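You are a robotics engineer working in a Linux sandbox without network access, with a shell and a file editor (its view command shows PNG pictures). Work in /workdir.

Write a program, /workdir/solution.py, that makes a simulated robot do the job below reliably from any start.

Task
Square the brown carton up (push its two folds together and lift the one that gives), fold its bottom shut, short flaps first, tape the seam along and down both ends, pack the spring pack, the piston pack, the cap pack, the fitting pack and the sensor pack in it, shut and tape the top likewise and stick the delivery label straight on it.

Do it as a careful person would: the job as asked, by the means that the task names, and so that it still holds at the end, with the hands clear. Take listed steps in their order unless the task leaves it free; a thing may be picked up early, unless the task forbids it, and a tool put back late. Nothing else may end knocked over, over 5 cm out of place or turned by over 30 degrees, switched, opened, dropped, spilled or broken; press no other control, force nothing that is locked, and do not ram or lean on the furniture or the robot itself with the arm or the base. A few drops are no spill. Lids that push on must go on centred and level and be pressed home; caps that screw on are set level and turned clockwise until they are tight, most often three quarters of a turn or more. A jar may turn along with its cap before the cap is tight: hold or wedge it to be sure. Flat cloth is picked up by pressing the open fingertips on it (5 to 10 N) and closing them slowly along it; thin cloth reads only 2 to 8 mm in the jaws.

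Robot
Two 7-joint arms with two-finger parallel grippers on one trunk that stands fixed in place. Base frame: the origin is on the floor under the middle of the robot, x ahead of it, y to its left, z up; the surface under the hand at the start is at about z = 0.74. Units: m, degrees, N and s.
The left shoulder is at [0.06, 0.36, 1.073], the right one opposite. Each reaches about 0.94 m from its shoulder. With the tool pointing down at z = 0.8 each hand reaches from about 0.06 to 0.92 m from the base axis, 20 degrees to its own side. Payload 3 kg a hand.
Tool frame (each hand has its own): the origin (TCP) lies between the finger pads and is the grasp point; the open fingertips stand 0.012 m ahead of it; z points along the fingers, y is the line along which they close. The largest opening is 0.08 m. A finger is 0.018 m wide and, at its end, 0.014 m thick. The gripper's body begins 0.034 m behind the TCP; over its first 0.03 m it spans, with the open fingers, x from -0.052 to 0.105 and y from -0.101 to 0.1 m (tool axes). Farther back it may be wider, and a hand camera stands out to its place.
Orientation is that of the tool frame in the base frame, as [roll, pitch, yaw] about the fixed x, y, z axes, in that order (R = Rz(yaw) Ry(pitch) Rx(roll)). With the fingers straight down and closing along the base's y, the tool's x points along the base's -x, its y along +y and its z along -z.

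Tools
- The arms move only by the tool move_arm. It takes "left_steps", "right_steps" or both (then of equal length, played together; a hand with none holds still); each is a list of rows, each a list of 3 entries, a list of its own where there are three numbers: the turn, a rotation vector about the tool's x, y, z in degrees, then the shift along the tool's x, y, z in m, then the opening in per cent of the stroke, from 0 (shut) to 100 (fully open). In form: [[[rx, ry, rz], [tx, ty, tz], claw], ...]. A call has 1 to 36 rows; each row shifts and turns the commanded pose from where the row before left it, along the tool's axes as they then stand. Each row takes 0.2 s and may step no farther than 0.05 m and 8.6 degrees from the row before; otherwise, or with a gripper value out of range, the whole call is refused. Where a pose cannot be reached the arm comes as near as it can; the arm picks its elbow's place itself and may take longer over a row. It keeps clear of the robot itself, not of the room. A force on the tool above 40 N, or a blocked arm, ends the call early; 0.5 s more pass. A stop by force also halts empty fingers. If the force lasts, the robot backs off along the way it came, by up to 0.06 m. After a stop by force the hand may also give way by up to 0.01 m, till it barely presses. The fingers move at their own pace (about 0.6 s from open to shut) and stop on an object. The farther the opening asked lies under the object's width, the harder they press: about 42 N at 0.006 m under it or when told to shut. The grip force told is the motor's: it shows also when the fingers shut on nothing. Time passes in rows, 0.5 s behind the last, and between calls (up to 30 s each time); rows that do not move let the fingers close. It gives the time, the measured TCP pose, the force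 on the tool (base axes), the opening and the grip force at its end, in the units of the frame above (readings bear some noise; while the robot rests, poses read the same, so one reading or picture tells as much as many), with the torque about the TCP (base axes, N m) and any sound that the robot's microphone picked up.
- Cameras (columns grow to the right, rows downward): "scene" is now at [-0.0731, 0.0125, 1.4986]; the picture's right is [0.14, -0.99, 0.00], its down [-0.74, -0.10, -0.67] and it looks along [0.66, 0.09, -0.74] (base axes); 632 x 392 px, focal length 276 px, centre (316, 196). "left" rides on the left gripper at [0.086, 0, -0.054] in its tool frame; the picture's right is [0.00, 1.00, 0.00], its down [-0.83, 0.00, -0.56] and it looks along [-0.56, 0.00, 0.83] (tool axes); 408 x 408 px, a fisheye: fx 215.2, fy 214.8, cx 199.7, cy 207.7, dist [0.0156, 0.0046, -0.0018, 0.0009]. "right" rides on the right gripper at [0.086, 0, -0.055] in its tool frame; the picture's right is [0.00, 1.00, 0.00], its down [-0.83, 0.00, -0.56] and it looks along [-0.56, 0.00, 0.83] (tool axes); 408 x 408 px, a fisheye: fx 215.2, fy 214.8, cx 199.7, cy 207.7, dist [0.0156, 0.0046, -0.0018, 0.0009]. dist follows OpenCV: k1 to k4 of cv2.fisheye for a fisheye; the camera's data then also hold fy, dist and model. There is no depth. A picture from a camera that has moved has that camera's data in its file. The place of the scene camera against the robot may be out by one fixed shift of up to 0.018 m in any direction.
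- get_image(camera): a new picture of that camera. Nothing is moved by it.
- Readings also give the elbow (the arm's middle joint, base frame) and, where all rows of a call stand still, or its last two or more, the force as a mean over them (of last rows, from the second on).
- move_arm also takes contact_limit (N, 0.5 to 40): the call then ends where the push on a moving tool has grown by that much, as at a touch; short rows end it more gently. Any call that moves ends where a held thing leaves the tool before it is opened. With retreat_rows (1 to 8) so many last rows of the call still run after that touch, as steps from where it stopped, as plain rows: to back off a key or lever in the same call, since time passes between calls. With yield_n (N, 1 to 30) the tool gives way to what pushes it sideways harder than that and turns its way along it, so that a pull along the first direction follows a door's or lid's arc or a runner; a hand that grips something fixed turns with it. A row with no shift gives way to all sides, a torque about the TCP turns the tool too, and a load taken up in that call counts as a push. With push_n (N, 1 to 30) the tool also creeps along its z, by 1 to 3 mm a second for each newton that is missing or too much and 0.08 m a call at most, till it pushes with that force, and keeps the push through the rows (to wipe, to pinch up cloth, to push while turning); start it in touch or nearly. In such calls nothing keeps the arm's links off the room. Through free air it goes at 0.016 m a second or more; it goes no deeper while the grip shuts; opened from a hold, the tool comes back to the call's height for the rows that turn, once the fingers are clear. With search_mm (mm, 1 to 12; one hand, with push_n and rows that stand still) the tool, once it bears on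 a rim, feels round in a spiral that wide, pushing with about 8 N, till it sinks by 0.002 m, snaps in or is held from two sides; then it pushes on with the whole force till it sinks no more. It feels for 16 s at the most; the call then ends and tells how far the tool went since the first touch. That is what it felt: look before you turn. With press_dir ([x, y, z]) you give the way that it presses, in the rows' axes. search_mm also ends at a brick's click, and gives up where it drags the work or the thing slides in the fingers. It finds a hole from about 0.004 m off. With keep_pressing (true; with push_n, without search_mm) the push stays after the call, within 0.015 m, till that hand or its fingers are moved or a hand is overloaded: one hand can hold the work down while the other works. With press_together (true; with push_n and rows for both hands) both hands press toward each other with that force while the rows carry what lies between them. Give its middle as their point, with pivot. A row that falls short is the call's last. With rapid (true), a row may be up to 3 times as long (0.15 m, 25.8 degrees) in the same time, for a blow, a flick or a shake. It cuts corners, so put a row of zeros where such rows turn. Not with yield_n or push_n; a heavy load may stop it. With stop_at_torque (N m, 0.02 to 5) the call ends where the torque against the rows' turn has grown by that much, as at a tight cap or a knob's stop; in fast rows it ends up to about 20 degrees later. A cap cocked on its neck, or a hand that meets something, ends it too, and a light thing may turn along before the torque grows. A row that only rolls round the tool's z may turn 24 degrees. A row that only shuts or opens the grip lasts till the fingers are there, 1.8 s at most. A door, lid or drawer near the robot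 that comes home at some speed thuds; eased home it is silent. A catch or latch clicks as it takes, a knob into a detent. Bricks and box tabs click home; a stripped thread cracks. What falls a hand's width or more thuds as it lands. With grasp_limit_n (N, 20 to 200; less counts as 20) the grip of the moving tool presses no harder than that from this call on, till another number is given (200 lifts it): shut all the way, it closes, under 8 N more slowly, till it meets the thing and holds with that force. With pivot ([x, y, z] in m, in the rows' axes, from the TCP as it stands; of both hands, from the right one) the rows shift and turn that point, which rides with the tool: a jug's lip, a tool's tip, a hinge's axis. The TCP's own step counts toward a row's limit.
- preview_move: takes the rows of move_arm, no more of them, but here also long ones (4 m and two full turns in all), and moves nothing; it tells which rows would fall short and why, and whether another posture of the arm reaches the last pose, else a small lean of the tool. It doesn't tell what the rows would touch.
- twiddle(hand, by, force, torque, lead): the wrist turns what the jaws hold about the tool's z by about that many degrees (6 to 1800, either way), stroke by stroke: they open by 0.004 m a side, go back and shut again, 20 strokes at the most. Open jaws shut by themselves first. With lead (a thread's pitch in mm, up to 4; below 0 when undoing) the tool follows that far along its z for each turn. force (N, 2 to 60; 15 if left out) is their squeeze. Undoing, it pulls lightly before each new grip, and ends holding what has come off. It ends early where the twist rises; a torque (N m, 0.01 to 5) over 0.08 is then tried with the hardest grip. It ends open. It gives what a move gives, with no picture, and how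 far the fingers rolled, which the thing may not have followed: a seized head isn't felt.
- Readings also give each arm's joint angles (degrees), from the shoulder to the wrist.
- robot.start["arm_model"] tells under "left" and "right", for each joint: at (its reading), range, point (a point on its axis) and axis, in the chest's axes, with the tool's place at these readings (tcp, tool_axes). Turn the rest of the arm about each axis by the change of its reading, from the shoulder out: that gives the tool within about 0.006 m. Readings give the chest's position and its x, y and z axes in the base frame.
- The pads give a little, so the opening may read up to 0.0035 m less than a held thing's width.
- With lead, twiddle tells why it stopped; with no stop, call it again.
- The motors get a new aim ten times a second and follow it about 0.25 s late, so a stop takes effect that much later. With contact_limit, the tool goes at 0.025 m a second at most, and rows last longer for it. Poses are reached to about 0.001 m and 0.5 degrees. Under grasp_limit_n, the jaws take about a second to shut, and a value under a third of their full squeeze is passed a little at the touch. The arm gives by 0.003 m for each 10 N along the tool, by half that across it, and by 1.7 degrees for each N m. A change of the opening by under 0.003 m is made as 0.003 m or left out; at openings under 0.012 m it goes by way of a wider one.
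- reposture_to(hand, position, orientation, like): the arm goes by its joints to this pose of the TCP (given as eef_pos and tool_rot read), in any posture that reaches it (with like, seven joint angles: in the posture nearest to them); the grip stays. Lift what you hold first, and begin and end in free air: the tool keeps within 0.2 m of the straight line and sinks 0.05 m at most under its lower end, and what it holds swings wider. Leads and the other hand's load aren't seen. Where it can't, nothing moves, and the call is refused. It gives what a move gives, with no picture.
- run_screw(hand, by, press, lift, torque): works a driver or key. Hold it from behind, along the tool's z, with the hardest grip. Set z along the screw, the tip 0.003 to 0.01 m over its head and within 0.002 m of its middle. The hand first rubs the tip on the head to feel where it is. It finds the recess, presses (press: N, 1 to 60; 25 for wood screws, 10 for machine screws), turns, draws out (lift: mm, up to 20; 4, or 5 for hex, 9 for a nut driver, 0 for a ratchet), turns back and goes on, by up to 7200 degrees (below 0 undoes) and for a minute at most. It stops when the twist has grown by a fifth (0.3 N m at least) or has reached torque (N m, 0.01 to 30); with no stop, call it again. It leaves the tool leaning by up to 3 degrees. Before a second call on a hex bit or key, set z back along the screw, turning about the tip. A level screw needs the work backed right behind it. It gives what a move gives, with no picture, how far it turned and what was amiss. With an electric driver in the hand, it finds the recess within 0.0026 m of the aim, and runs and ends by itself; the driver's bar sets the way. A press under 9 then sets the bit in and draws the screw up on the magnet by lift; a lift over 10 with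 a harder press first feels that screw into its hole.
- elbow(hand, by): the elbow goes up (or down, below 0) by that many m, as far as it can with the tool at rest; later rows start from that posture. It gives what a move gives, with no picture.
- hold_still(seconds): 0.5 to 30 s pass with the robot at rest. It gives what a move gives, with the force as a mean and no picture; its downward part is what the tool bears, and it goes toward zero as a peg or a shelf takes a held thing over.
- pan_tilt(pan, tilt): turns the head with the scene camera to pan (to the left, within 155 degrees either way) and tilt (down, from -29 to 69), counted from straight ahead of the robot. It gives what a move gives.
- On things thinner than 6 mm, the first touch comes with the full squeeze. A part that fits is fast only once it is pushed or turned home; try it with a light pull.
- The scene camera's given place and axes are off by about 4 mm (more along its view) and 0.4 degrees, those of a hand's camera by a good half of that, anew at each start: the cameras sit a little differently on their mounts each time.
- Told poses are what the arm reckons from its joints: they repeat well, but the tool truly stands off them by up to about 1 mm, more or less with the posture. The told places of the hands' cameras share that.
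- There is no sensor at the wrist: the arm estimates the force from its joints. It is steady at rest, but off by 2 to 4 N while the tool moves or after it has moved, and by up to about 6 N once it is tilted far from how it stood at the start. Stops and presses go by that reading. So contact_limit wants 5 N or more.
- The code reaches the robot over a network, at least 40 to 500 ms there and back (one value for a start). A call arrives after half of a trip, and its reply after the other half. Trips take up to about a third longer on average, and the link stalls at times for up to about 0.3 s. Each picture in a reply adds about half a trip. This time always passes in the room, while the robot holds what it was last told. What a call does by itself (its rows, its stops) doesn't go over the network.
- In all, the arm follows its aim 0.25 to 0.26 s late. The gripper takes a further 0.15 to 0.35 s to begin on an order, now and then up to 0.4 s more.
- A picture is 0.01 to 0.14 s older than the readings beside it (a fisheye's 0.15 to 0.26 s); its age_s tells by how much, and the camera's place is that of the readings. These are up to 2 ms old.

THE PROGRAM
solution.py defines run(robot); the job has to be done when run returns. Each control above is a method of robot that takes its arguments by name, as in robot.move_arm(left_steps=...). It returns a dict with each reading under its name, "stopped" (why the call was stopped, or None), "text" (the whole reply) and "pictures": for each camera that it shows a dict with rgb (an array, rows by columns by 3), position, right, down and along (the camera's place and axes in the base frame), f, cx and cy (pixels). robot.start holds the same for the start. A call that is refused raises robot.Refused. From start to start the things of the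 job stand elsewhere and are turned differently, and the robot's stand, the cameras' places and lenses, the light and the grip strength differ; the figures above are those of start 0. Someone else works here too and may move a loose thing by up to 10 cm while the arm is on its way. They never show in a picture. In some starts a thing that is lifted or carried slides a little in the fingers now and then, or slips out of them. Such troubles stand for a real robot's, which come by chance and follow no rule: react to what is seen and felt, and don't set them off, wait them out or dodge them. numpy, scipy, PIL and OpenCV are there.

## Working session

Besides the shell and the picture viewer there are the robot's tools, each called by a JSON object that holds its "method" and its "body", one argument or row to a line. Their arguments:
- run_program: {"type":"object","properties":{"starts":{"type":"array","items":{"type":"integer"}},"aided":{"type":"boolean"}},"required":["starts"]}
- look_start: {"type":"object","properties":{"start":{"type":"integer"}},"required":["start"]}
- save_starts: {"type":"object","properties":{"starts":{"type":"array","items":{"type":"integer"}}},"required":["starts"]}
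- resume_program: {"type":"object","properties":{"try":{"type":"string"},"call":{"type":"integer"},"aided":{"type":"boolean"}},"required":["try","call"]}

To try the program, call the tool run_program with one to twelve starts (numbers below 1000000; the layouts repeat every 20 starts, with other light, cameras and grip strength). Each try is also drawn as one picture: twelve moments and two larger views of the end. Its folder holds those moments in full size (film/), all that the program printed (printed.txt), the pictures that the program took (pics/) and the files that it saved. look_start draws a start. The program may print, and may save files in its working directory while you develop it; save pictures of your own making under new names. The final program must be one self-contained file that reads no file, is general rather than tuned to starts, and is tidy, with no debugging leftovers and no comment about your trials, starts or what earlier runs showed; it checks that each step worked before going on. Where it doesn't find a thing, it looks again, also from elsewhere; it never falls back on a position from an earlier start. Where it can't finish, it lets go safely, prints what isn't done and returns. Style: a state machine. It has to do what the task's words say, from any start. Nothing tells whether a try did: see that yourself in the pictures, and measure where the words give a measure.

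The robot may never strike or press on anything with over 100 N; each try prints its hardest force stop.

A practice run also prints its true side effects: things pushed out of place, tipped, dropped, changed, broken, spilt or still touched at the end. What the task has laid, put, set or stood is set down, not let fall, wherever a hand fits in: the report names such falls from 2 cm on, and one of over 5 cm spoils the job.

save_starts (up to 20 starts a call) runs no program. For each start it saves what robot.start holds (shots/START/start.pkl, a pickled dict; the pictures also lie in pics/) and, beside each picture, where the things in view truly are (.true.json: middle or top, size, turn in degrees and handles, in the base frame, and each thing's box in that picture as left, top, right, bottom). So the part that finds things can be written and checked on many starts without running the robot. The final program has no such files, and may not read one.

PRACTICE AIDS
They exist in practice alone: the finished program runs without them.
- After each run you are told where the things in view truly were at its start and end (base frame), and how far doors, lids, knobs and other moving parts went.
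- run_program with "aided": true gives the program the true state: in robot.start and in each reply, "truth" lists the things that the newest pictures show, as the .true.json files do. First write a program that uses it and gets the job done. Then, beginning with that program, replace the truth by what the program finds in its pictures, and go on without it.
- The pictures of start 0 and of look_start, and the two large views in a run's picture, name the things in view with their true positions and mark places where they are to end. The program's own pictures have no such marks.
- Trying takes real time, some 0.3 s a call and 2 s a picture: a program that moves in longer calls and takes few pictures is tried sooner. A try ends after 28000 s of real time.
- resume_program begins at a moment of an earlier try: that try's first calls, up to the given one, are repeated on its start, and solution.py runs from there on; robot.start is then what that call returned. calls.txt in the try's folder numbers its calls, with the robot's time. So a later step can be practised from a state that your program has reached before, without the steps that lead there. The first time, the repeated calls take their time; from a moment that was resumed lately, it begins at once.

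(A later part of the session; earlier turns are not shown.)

View /workdir/v/a.png

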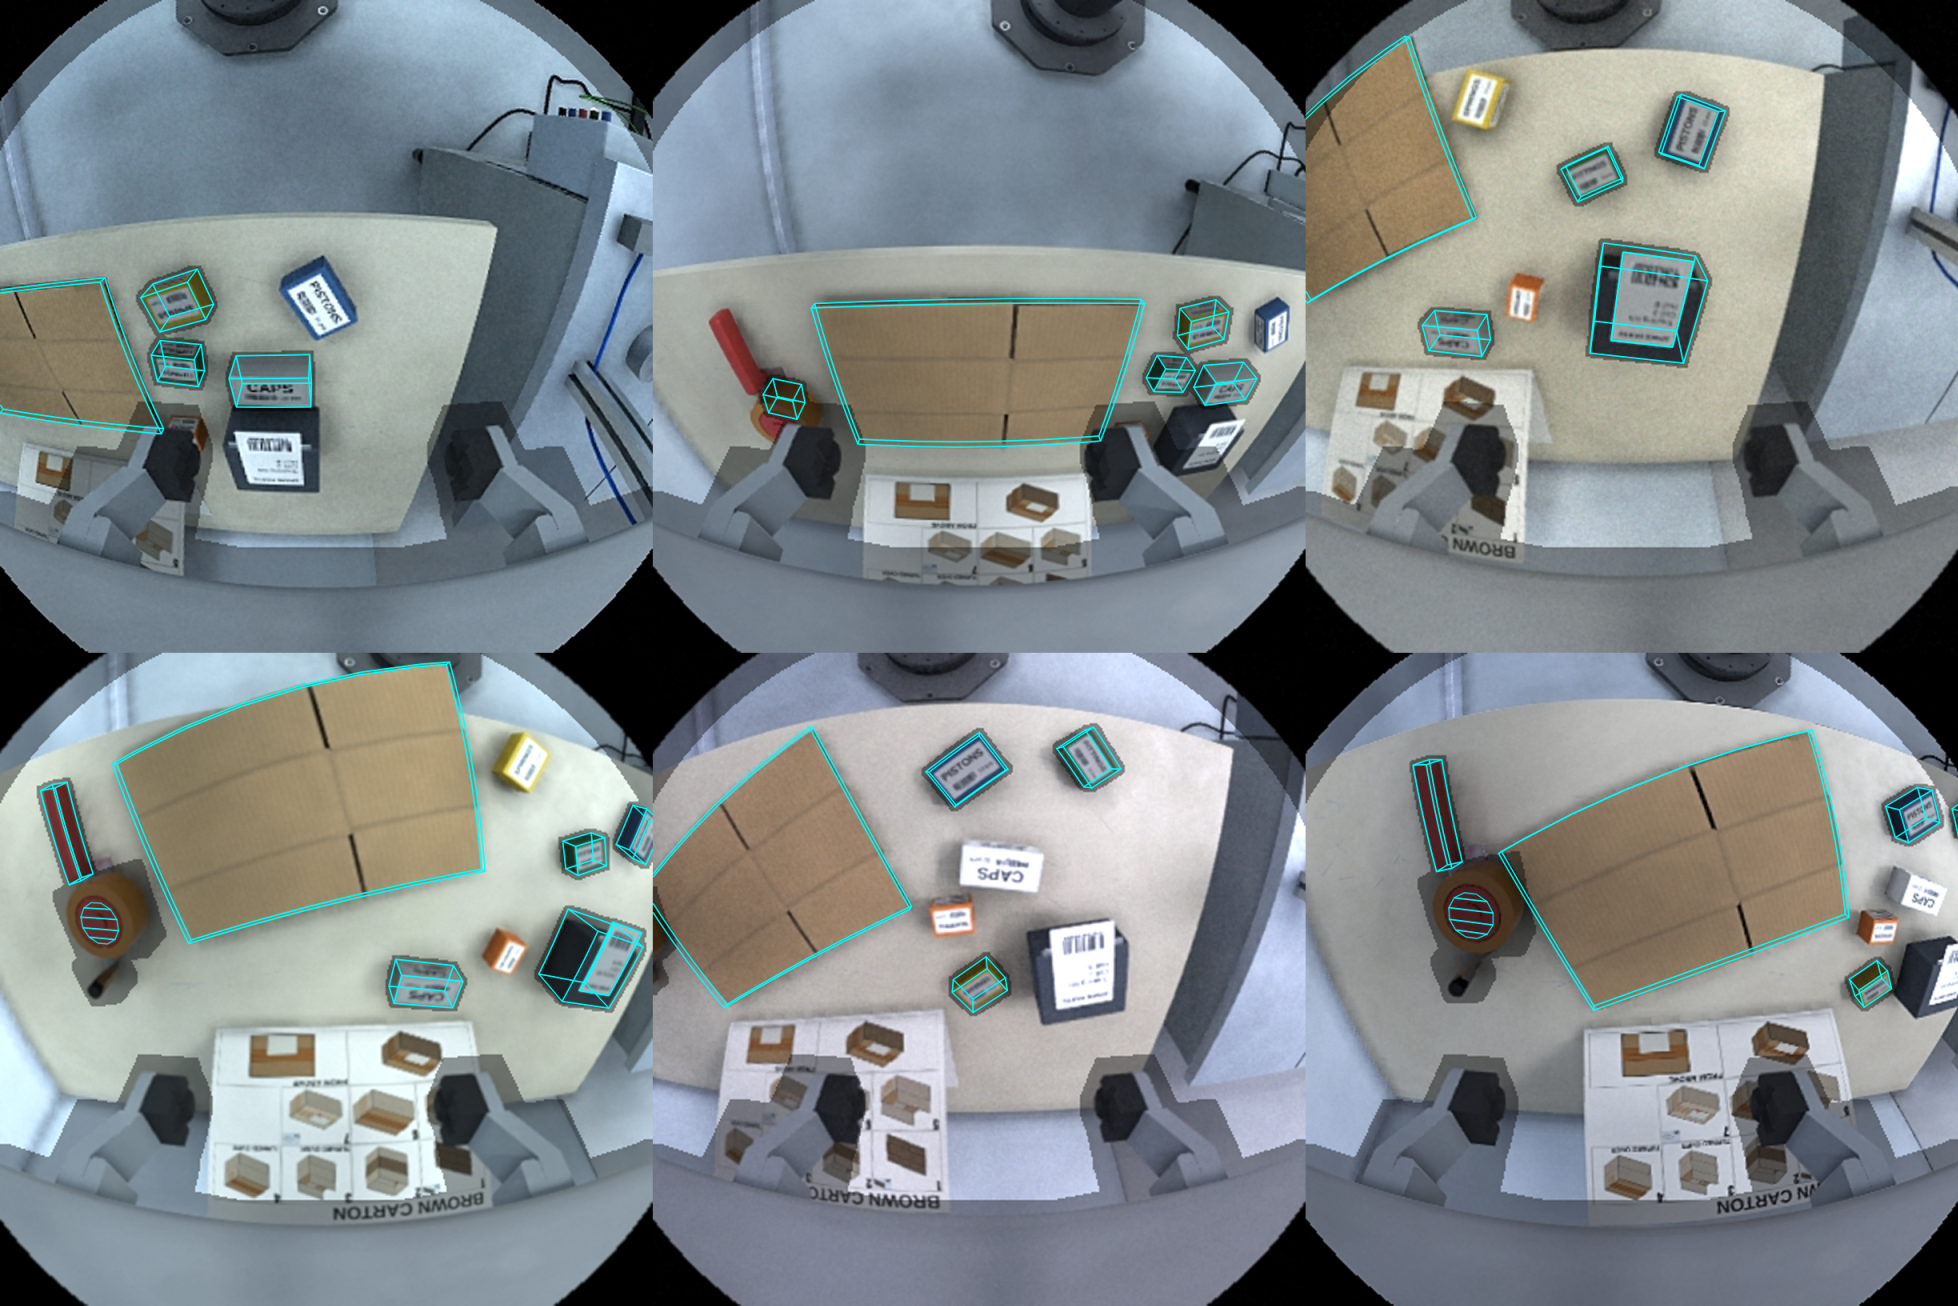

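```bash
cd /workdir; ls; ls src dev
```

```text
dev
last
pics
runs
shots
solution.py
src
start0
v
dev:
base0.py
cam.py
coll.py
common0.py
crop.py
ex1.py
ex10.py
ex11.py
ex12.py
ex13.py
ex14.py
ex15.py
ex16.py
ex17.py
ex18.py
ex19.py
ex2.py
ex20.py
ex21.py
ex22.py
ex3.py
ex4.py
ex5.py
ex6.py
ex7.py
ex8.py
ex9.py
geo.py
kin.py
mont.py
tv.py

src:
00_base.py
10_vision.py
```

```bash
cd /workdir; cat src/00_base.py; cat src/10_vision.py
```

```text
"""Erects a carton, tapes its bottom, packs it, tapes its top and labels it.

The job is a state machine (class Job). Each state looks with the hand cameras,
acts, checks the result and names the next state. Units: m, degrees, N.
"""
import itertools
import math
from typing import NamedTuple

import cv2
import numpy as np
from scipy.spatial.transform import Rotation

# ---------------------------------------------------------------- geometry

X, Y, Z = np.eye(3)
HANDS = ("left", "right")
SIDE = {"left": 1, "right": -1}


def vec(*numbers):
    return np.array(numbers, float)


def unit(v):
    return v / np.linalg.norm(v)


def sin(degrees):
    return math.sin(math.radians(degrees))


def cos(degrees):
    return math.cos(math.radians(degrees))


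def wrap(degrees, period=360):
    return (degrees + period / 2) % period - period / 2


def heading(yaw):
    return vec(cos(yaw), sin(yaw), 0)


def turn(axis, degrees):
    return Rotation.from_rotvec(axis * degrees, degrees=True).as_matrix()


def aim(fingers, camera):
    """Tool axes with the fingers along one direction and the camera toward another."""
    z = unit(fingers)
    x = unit(camera - z * (camera @ z))
    return np.column_stack([x, np.cross(z, x), z])


def leaning(toward, degrees):
    """The direction straight down, leant toward a level direction."""
    return -Z * cos(degrees) + toward * sin(degrees)


def sweep(first, last, step):
    """Evenly spaced values after the first, up to and including the last."""
    return np.linspace(first, last, 1 + max(1, math.ceil(abs(last - first) / step)))[1:]


class Pose(NamedTuple):
    """Where a tool is to be; an opening of None leaves the jaws as they are."""
    at: np.ndarray
    axes: np.ndarray
    opening: float = None

    def shifted(self, by):
        return self._replace(at=self.at + by)

    def backed(self, by):
        return self.shifted(-by * self.axes[:, 2])

    def at_height(self, z):
        return self.shifted((z - self.at[2]) * Z)

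    def opened(self, opening):
        return self._replace(opening=opening)


def placing(tool_point, at, axes, opening=None):
    """The pose that brings a point of the tool to a place."""
    return Pose(at - axes @ tool_point, axes, opening)


class Spot(NamedTuple):
    """Where a thing stands on the table and which way its long axis points."""
    x: float
    y: float
    yaw: float

    @property
    def along(self):
        return heading(self.yaw)

    @property
    def left(self):
        return heading(self.yaw + 90)

    def point(self, along=0.0, left=0.0, height=0.0):
        return vec(self.x, self.y, TABLE + height) + along * self.along + left * self.left

    def local(self, points):
        return (points - self.point()) @ np.column_stack([self.along, self.left, Z])

    def distance(self, other):
        return math.hypot(self.x - other.x, self.y - other.y)


class Block(NamedTuple):
    """An upright box, given by its ranges in the axes of a spot."""
    spot: Spot
    along: tuple
    left: tuple
    height: tuple

    def faces(self):
        corners = np.array([self.spot.point(*c) for c in itertools.product(self.along, self.left, self.height)])
        return corners[[[0, 1, 3, 2], [4, 5, 7, 6], [0, 1, 5, 4], [2, 3, 7, 6], [0, 2, 6, 4], [1, 3, 7, 5]]]

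    def rim(self, height=None):
        """Points all round the block's top."""
        top = self.faces()[5]
        points = np.vstack([np.linspace(a, b, 2 + int(np.linalg.norm(b - a) / 0.01))
                            for a, b in zip(top, np.roll(top, 1, 0))])
        return points if height is None else points * vec(1, 1, 0) + (TABLE + height) * Z

    def clearance(self, points):
        """Distance of the nearest point from the room that the block and its shadow take up."""
        low = vec(self.along[0], self.left[0], -1)
        high = vec(self.along[1], self.left[1], self.height[1])
        local = self.spot.local(points)
        return np.maximum(low - local, local - high).max(-1).min()

    def gap(self, other):
        """Distance between the footprints of two blocks."""
        return min(self.clearance(other.rim(0)), other.clearance(self.rim(0)))


def span(size):
    return -size / 2, size / 2


# ------------------------------------------------- measures of the things

TABLE = 0.74
CARD = 0.0035
LENGTH, WIDTH, WALL, FLAP = 0.24, 0.16, 0.101, 0.08
SLEEVE = WALL + 2 * FLAP
HINGE = {True: 0.1035, False: 0.182}    # upper long creases over the table: upright or bottom up
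SHORT_DROP = 0.004                      # the short flaps' creases lie this much lower
FLAT = (0.404, SLEEVE, 0.011)
FEEDER = (0.118, 0.12, 0.075)
LABEL_PANEL, LABEL_WIDTH = 0.038, 0.076
LABEL_OFFSET = -0.026                   # from the feeder's middle


class Pack(NamedTuple):
    name: str
    length: float
    width: float
    height: float
    colour: tuple

    def block(self, spot, base=0.0):
        return Block(spot, span(self.length), span(self.width), (base, base + self.height))


# Colours are (warmth, greenness): log ratios of the channels, counted from the table's.
CARD_COLOUR, RED, WHITE = (0.335, 0.02), (0.75, -0.48), (-0.14, -0.02)
PACKS = (Pack("spring pack", 0.060, 0.045, 0.032, (1.2, 0.45)),
         Pack("piston pack", 0.070, 0.050, 0.030, (-0.85, -0.04)),
         Pack("cap pack", 0.090, 0.046, 0.042, WHITE),
         Pack("fitting pack", 0.055, 0.042, 0.030, (-0.45, 0.42)),
         Pack("sensor pack", 0.050, 0.040, 0.036, (1.2, -0.02)))


def flat_block(spot):
    """The flat carton; its spot points from the bottom flaps to the top flaps."""
    return Block(spot, span(FLAT[1]), span(FLAT[0]), (0, FLAT[2]))


def feeder_block(spot):
    """The feeder; its spot points from the label's free end to its far end."""
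    return Block(spot, span(FEEDER[0]), span(FEEDER[1]), (0, FEEDER[2]))


def label_block(spot, height):
    return Block(spot, span(3 * LABEL_PANEL), span(LABEL_WIDTH), (height - 0.0005, height))


def gun_blocks(spot):
    """Handle, roll and head of the lying tape gun; its spot points from handle to head."""
    return (Block(spot, (-0.1535, -0.022), (-0.027, -0.005), (0.014, 0.044)),
            Block(spot, (-0.016, 0.09), (-0.043, 0.063), (0, 0.058)),
            Block(spot, (0.09, 0.155), (-0.063, -0.015), (0, 0.058)))


def gun_faces(spot):
    """The gun's red parts: its handle and the hub of its roll."""
    ring = [spot.point(0.037 + 0.03 * cos(a), 0.01 + 0.03 * sin(a), 0.057) for a in range(0, 360, 30)]
    hub = [[ring[i], ring[i + 1], ring[10 - i], ring[11 - i]] for i in range(5)]
    return np.vstack([gun_blocks(spot)[0].faces(), hub])


def lying_faces(spot, skew):
    """The open sleeve on its front wall, the side walls at the skew angle to it."""
    rise = -spot.left * WIDTH * cos(skew) + Z * (WIDTH * sin(skew) + CARD)
    low = [spot.point(0, s * (LENGTH / 2 + CARD), 0.001) for s in (1, -1)]
    corners = [low[0], low[1], low[1] + rise, low[0] + rise]
    half = spot.along * SLEEVE / 2
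    return np.array([[a - half, a + half, b + half, b - half] for a, b in zip(corners, corners[1:] + corners[:1])])


def standing_faces(spot, upright, skew=90.0, left=0.0, right=0.0, short=0.0):
    """The standing carton; flap angles count from vertical (0) inward to shut (90)."""
    across = (WIDTH + 2 * CARD) / 2 * (spot.along * cos(skew) + spot.left * sin(skew))
    half = (LENGTH / 2 + CARD) * spot.along
    corners = [spot.point() + a * half + b * across for a, b in ((-1, 1), (1, 1), (1, -1), (-1, -1))]
    faces = []
    for k, angle in enumerate((left, short, right, short)):
        a, b = corners[k], corners[(k + 1) % 4]
        crease = Z * (HINGE[upright] + CARD * max(0, sin(angle)) - SHORT_DROP * (k % 2))
        flap = FLAP * (Z * cos(angle) + unit(np.cross(b - a, Z)) * sin(angle))
        inset = unit(b - a) * CARD
        faces += [[a, b, b + crease, a + crease],
                  [a + crease + inset, b + crease - inset, b + crease - inset + flap, a + crease + inset + flap]]
    return np.array(faces)


# ------------------------------------------------------------------ vision

def ramp(values, zero, one):
    return np.clip((values - zero) / (one - zero), 0, 1).astype(np.float32)


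def blur(image, sigma):
    return cv2.GaussianBlur(image.astype(np.float32), (0, 0), sigma)


def sample(image, pixels):
    pixels = pixels.astype(np.float32).reshape(len(pixels), -1, 2)
    return cv2.remap(image.astype(np.float32), pixels, None, cv2.INTER_LINEAR, borderValue=0)


def edge_points(faces, count=10):
    """Points along the edges of the faces, as faces x edges x count x 3."""
    share = ((np.arange(count) + 0.5) / count)[:, None]
    return faces[:, :, None] * (1 - share) + np.roll(faces, -1, 1)[:, :, None] * share


class View:
    """A picture of a hand camera, with the hand's own parts masked out."""

    def __init__(self, picture, hand_pose):
        self.picture = picture
        self.eye = np.array(picture["position"])
        self.axes = np.column_stack([picture[axis] for axis in ("right", "down", "along")])
        red, green, blue = np.moveaxis(np.log(blur(picture["rgb"], 0.8) + 2), -1, 0)
        self.warm, self.green = red - blue, green - (red + blue) / 2
        self.light = (red + green + blue) / 3
        rows, columns = np.indices(red.shape)
        self.free = np.hypot(columns - picture["cx"], rows - picture["cy"]) < 1.07 * picture["f"]
        jaw = hand_pose.opening / 2
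        parts = [((-0.02, 0.02), (-0.1, 0.1), (-0.06, -0.033))]
        for s in (1, -1):
            parts += [((-0.01, 0.01), (s * jaw, s * (jaw + 0.015)), (-0.02, 0.013)),
                      ((-0.011, 0.011), (s * jaw, s * (jaw + 0.028)), (-0.04, -0.008))]
        for part in parts:
            faces = Block(Spot(0, 0, 0), *part).faces() - TABLE * Z
            self.hide(faces @ hand_pose.axes.T + hand_pose.at, 5)
        self.free[int(picture["cy"] + 0.68 * picture["f"]):] = False

    def project(self, points):
        x, y, z = np.moveaxis((points - self.eye) @ self.axes, -1, 0)
        radius = np.hypot(x, y) + 1e-9
        angle = np.arctan2(radius, z)
        bend = np.minimum(angle, 1.5) ** 2
        scale = angle * np.polyval([*self.picture["dist"][::-1], 1], bend) / radius
        return np.stack([self.picture["cx"] + self.picture["f"] * x * scale,
                         self.picture["cy"] + self.picture["fy"] * y * scale], -1)

    def silhouette(self, faces):
        mask = np.zeros(self.warm.shape, np.uint8)
        corners = np.concatenate([faces[:, :, None], edge_points(faces, 6)], 2)
        for outline in self.project(corners).reshape(len(faces), -1, 2):
            cv2.fillPoly(mask, [np.round(outline * 16).astype(np.int32)], 1, shift=4)
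        return mask

    def hide(self, faces, margin=2):
        self.free &= cv2.dilate(self.silhouette(faces), np.ones((2 * margin + 1,) * 2)) == 0

    def table_cast(self):
        """The table's colour in this camera, found as the commonest one beside the card's."""
        pixels = self.project(ground(0))
        seen = sample(self.free, pixels) > 0.99
        warm, green = (sample(blur(c, 1.5), pixels)[seen] for c in (self.warm, self.green))
        guesses = np.arange(-0.4, 0.6, 0.005)
        votes = [sum(math.sqrt(np.sum(abs(warm - g - offset) < 0.025)) for offset in (0, 0, CARD_COLOUR[0]))
                 for g in guesses]
        table = abs(warm - guesses[np.argmax(votes)]) < 0.04
        return np.median(warm[table]), np.median(green[table])

    def balance(self, cast):
        """Counts colour and lightness from the table's."""
        self.warm = self.warm - cast[0]
        self.green = self.green - cast[1]
        table = self.free & (self.table() > 0.5)
        self.light = self.light - np.median(self.light[table if table.sum() > 500 else self.free])
        return self

    def table(self):
        return ramp(np.hypot(blur(self.warm, 1), blur(self.green, 1)), 0.08, 0.02)

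    def card(self):
        return ramp(self.warm, 0.04, 0.3)

    def tape(self):
        return ramp(self.warm, 0.42, 0.56)

    def dark(self):
        return ramp(self.light, -0.35, -1.0) * ramp(self.warm, 0.0, -0.1)

    def bright(self):
        return ramp(self.light, -0.1, 0.3) * ramp(self.warm, 0.05, -0.05)

    def paper(self):
        return ramp(blur(self.warm, 1), -0.02, -0.06) * ramp(blur(self.warm, 1), -0.2, -0.15)

    def tinted(self, colour):
        """How much each pixel is of the colour, from 0 to 1."""
        if colour == WHITE:
            return (ramp(self.warm, -0.01, -0.12) * ramp(self.warm, -0.34, -0.24)
                    * ramp(self.green, 0.12, 0.06) * ramp(self.light, -1.1, -0.8))
        strength = math.hypot(*colour)
        along = (self.warm * colour[0] + self.green * colour[1]) / strength
        across = abs(self.warm * colour[1] - self.green * colour[0]) / strength
        return ramp(along / strength, 0.12, 0.6) * ramp(across - 0.12 * along, 0.14, 0.06)


CELL = 0.004
GROUND_X, GROUND_Y = np.arange(0.28, 1.15, CELL), np.arange(-0.85, 0.55, CELL)


def ground(height):
    """A level grid of points over the table."""
    x, y = np.meshgrid(GROUND_X, GROUND_Y, indexing="ij")
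    return np.stack([x, y, np.full_like(x, TABLE + height)], -1)


def plan_view(views, shade, height):
    """The shade of the views laid on a level grid, nearer views counting more."""
    points = ground(height)
    total, weights = 0, 1e-6
    for view in views:
        pixels = view.project(points)
        weight = (sample(view.free, pixels) > 0.99) / np.linalg.norm(points - view.eye, axis=-1) ** 6
        total = total + weight * sample(shade(view), pixels)
        weights = weights + weight
    return (total / weights).astype(np.float32)


def peaks(plan, size, count):
    """The middles of the strongest patches of about that size."""
    cells = int(size / CELL) | 1
    plan = blur(cv2.blur(plan, (cells, cells)), 2)
    for _ in range(count):
        i, j = np.unravel_index(plan.argmax(), plan.shape)
        if plan[i, j] < 0.03:
            return
        yield GROUND_X[i], GROUND_Y[j]
        plan[max(0, i - cells // 2):i + cells // 2, max(0, j - cells // 2):j + cells // 2] = 0


def trace(view, shade, model, values, reach, offsets):
    """For the model's outline in a view: edge strength across it, and how it moves with the values."""
    faces = model(*values)
    pixels = view.project(edge_points(faces))
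    tangent = np.gradient(pixels, axis=2).reshape(-1, 2)
    pixels = pixels.reshape(-1, 2)
    length = np.linalg.norm(tangent, axis=1) + 1e-9
    normal = tangent[:, ::-1] * vec(1, -1) / length[:, None]
    inside = sample(view.silhouette(faces), pixels[:, None] + vec(-2, 2)[:, None] * normal[:, None])
    normal *= np.sign(inside[:, 0] - inside[:, 1])[:, None]
    clear = sample(view.free, pixels[:, None] + vec(-3, 0, 3)[:, None] * normal[:, None]).min(1) > 0.99
    used = clear & (abs(inside[:, 0] - inside[:, 1]) > 0.8)
    if not used.any():
        return np.zeros((0, len(offsets))), np.zeros((0, len(values))), np.zeros(0)
    lines = pixels[used, None] + offsets[:, None] * normal[used, None]
    step = [sample(shade, lines + side * 1.8 * normal[used, None]) for side in (-1, 1)]
    strength = np.clip(step[0] - step[1], 0, 1) * sample(view.free, lines)
    motion = [20 * ((view.project(edge_points(model(*(values + nudge / 20)))).reshape(-1, 2) - pixels) * normal).sum(1)
              for nudge in np.diag(reach)]
    return strength, np.array(motion).T[used], length[used]


def fit(views, shade, model, guess, reach, levels=5):
    """Moves a model's outline onto the edges of a shade, in ever finer searches.

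    The first three values (x, y, yaw) are searched together, further ones each by itself.
    Returns the values and the share of the outline that lies on an edge.
    """
    values, reach = vec(*guess), vec(*reach)
    shades = [shade(view) for view in views]
    offsets = np.arange(-40, 40.1, 0.5)
    steps = np.linspace(-1, 1, 7)
    groups = [[0, 1, 2]] + [[k] for k in range(3, len(values))]
    quality = 0.0
    for _ in range(levels):
        traces = [trace(view, image, model, values, reach, offsets) for view, image in zip(views, shades)]
        strength, motion, weight = (np.concatenate(part) for part in zip(*traces))
        if weight.sum() < 25:
            return values, 0.0
        smooth = cv2.GaussianBlur(strength.astype(np.float32), (41, 1), max(1.0, abs(motion[:, :2]).max() / 3))
        rows, place = np.arange(len(weight)), np.full(len(weight), len(offsets) // 2, float)
        for group in groups:
            grid = np.array(list(itertools.product(steps, repeat=len(group))))
            places = np.clip(place + 2 * grid @ motion[:, group].T, 0, len(offsets) - 1.001)
            low = places.astype(int)
            score = (smooth[rows, low] * (low + 1 - places) + smooth[rows, low + 1] * (places - low)) @ weight
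            best = np.argmax(score - 0.002 * weight.sum() * (grid ** 2).sum(1))
            values[group] += grid[best] * reach[group]
            place = places[best]
        quality = ramp(strength[rows, np.round(place).astype(int)], 0.1, 0.45) @ weight / weight.sum()
        reach = reach / 2
    return values, quality


def search(views, shade, model, seeds, reach):
    """The best fit from many first guesses."""
    rough = sorted((fit(views, shade, model, seed, reach, 3) for seed in seeds), key=lambda f: -f[1])
    fine = [fit(views, shade, model, values, vec(*reach) / 2) for values, _ in rough[:3]]
    return max(fine, key=lambda f: f[1], default=(None, 0.0))


def find_spot(views, shade, faces, seeds, reach, least):
    values, quality = search(views, shade, lambda *v: faces(Spot(*v)), seeds, reach)
    return Spot(*values) if quality >= least else None


def find_flat(views):
    places = peaks(plan_view(views, View.card, FLAT[2]), 0.3, 1)
    seeds = [(x, y, yaw) for x, y in places for yaw in range(-45, 46, 15)]
    return find_spot(views, View.card, lambda s: flat_block(s).faces(), seeds, (0.045, 0.045, 10), 0.6)


def find_gun(views):
    def red(view):
        return view.tinted(RED)
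    places = peaks(plan_view(views, red, 0.05), 0.05, 3)
    seeds = [(x - 0.037 * cos(yaw), y - 0.037 * sin(yaw), yaw) for x, y in places for yaw in range(-180, 180, 30)]
    return find_spot(views, red, gun_faces, seeds, (0.02, 0.02, 18), 0.6)


def find_feeder(views):
    """The feeder's spot; of its four sides, the label overhangs the near one."""
    places = peaks(plan_view(views, lambda v: np.maximum(v.dark(), 0.6 * v.bright()), 0.06)
                   * (blur(plan_view(views, View.table, 0), 12) > 0.2), 0.13, 4)
    seeds = [(x, y, yaw) for x, y in places for yaw in (-30, 0, 30)]
    spot = find_spot(views, View.dark, lambda s: feeder_block(s).faces(), seeds, (0.03, 0.03, 18), 0.55)
    return spot and spot._replace(yaw=wrap(spot.yaw, 90))


def find_label(views, guess, height):
    return find_spot(views, View.bright, lambda s: label_block(s, height).faces(), [guess], (0.02, 0.02, 12), 0.5)


def find_pack(views, pack, allowed=1):
    def shade(view):
        return view.tinted(pack.colour)
    places = peaks(plan_view(views, shade, 0.7 * pack.height) * allowed, pack.length, 3)
    seeds = [(x, y, yaw) for x, y in places for yaw in range(0, 180, 30)]
    return find_spot(views, shade, lambda s: pack.block(s).faces(), seeds, (0.018, 0.018, 18), 0.55)


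def table_area(views):
    """The cells of the level grid that lie on the table: the hull of all that has its colour."""
    table = cv2.morphologyEx((plan_view(views, View.table, 0) > 0.5).astype(np.uint8), cv2.MORPH_OPEN, np.ones((5, 5)))
    _, labels, stats, _ = cv2.connectedComponentsWithStats(table)
    i, j = np.nonzero((stats[labels, cv2.CC_STAT_AREA] > 600) & (table > 0))
    area = np.zeros_like(table)
    if len(i):
        cv2.fillConvexPoly(area, cv2.convexHull(np.column_stack([j, i])), 1)
    return area


def find_leaflet(views, area):
    """The leaflet's foot as (x, lowest y, highest y), or None."""
    paper = cv2.morphologyEx((plan_view(views, View.paper, 0) * area > 0.5).astype(np.uint8),
                             cv2.MORPH_OPEN, np.ones((2, 3)))
    count, labels, stats, _ = cv2.connectedComponentsWithStats(paper)
    wide = [k for k in range(1, count) if stats[k, cv2.CC_STAT_WIDTH] * CELL > 0.25
            and stats[k, cv2.CC_STAT_HEIGHT] * CELL > 0.08]
    if not wide:
        return None
    sheet = labels == max(wide, key=lambda k: stats[k, cv2.CC_STAT_AREA])
    columns = np.flatnonzero(sheet.any(0))
    feet = GROUND_X[sheet.argmax(0)[columns]]
    foot = np.percentile(feet, 30)
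    width = GROUND_Y[columns[abs(feet - foot) < 0.025]]
    return foot, width.min(), width.max()
```

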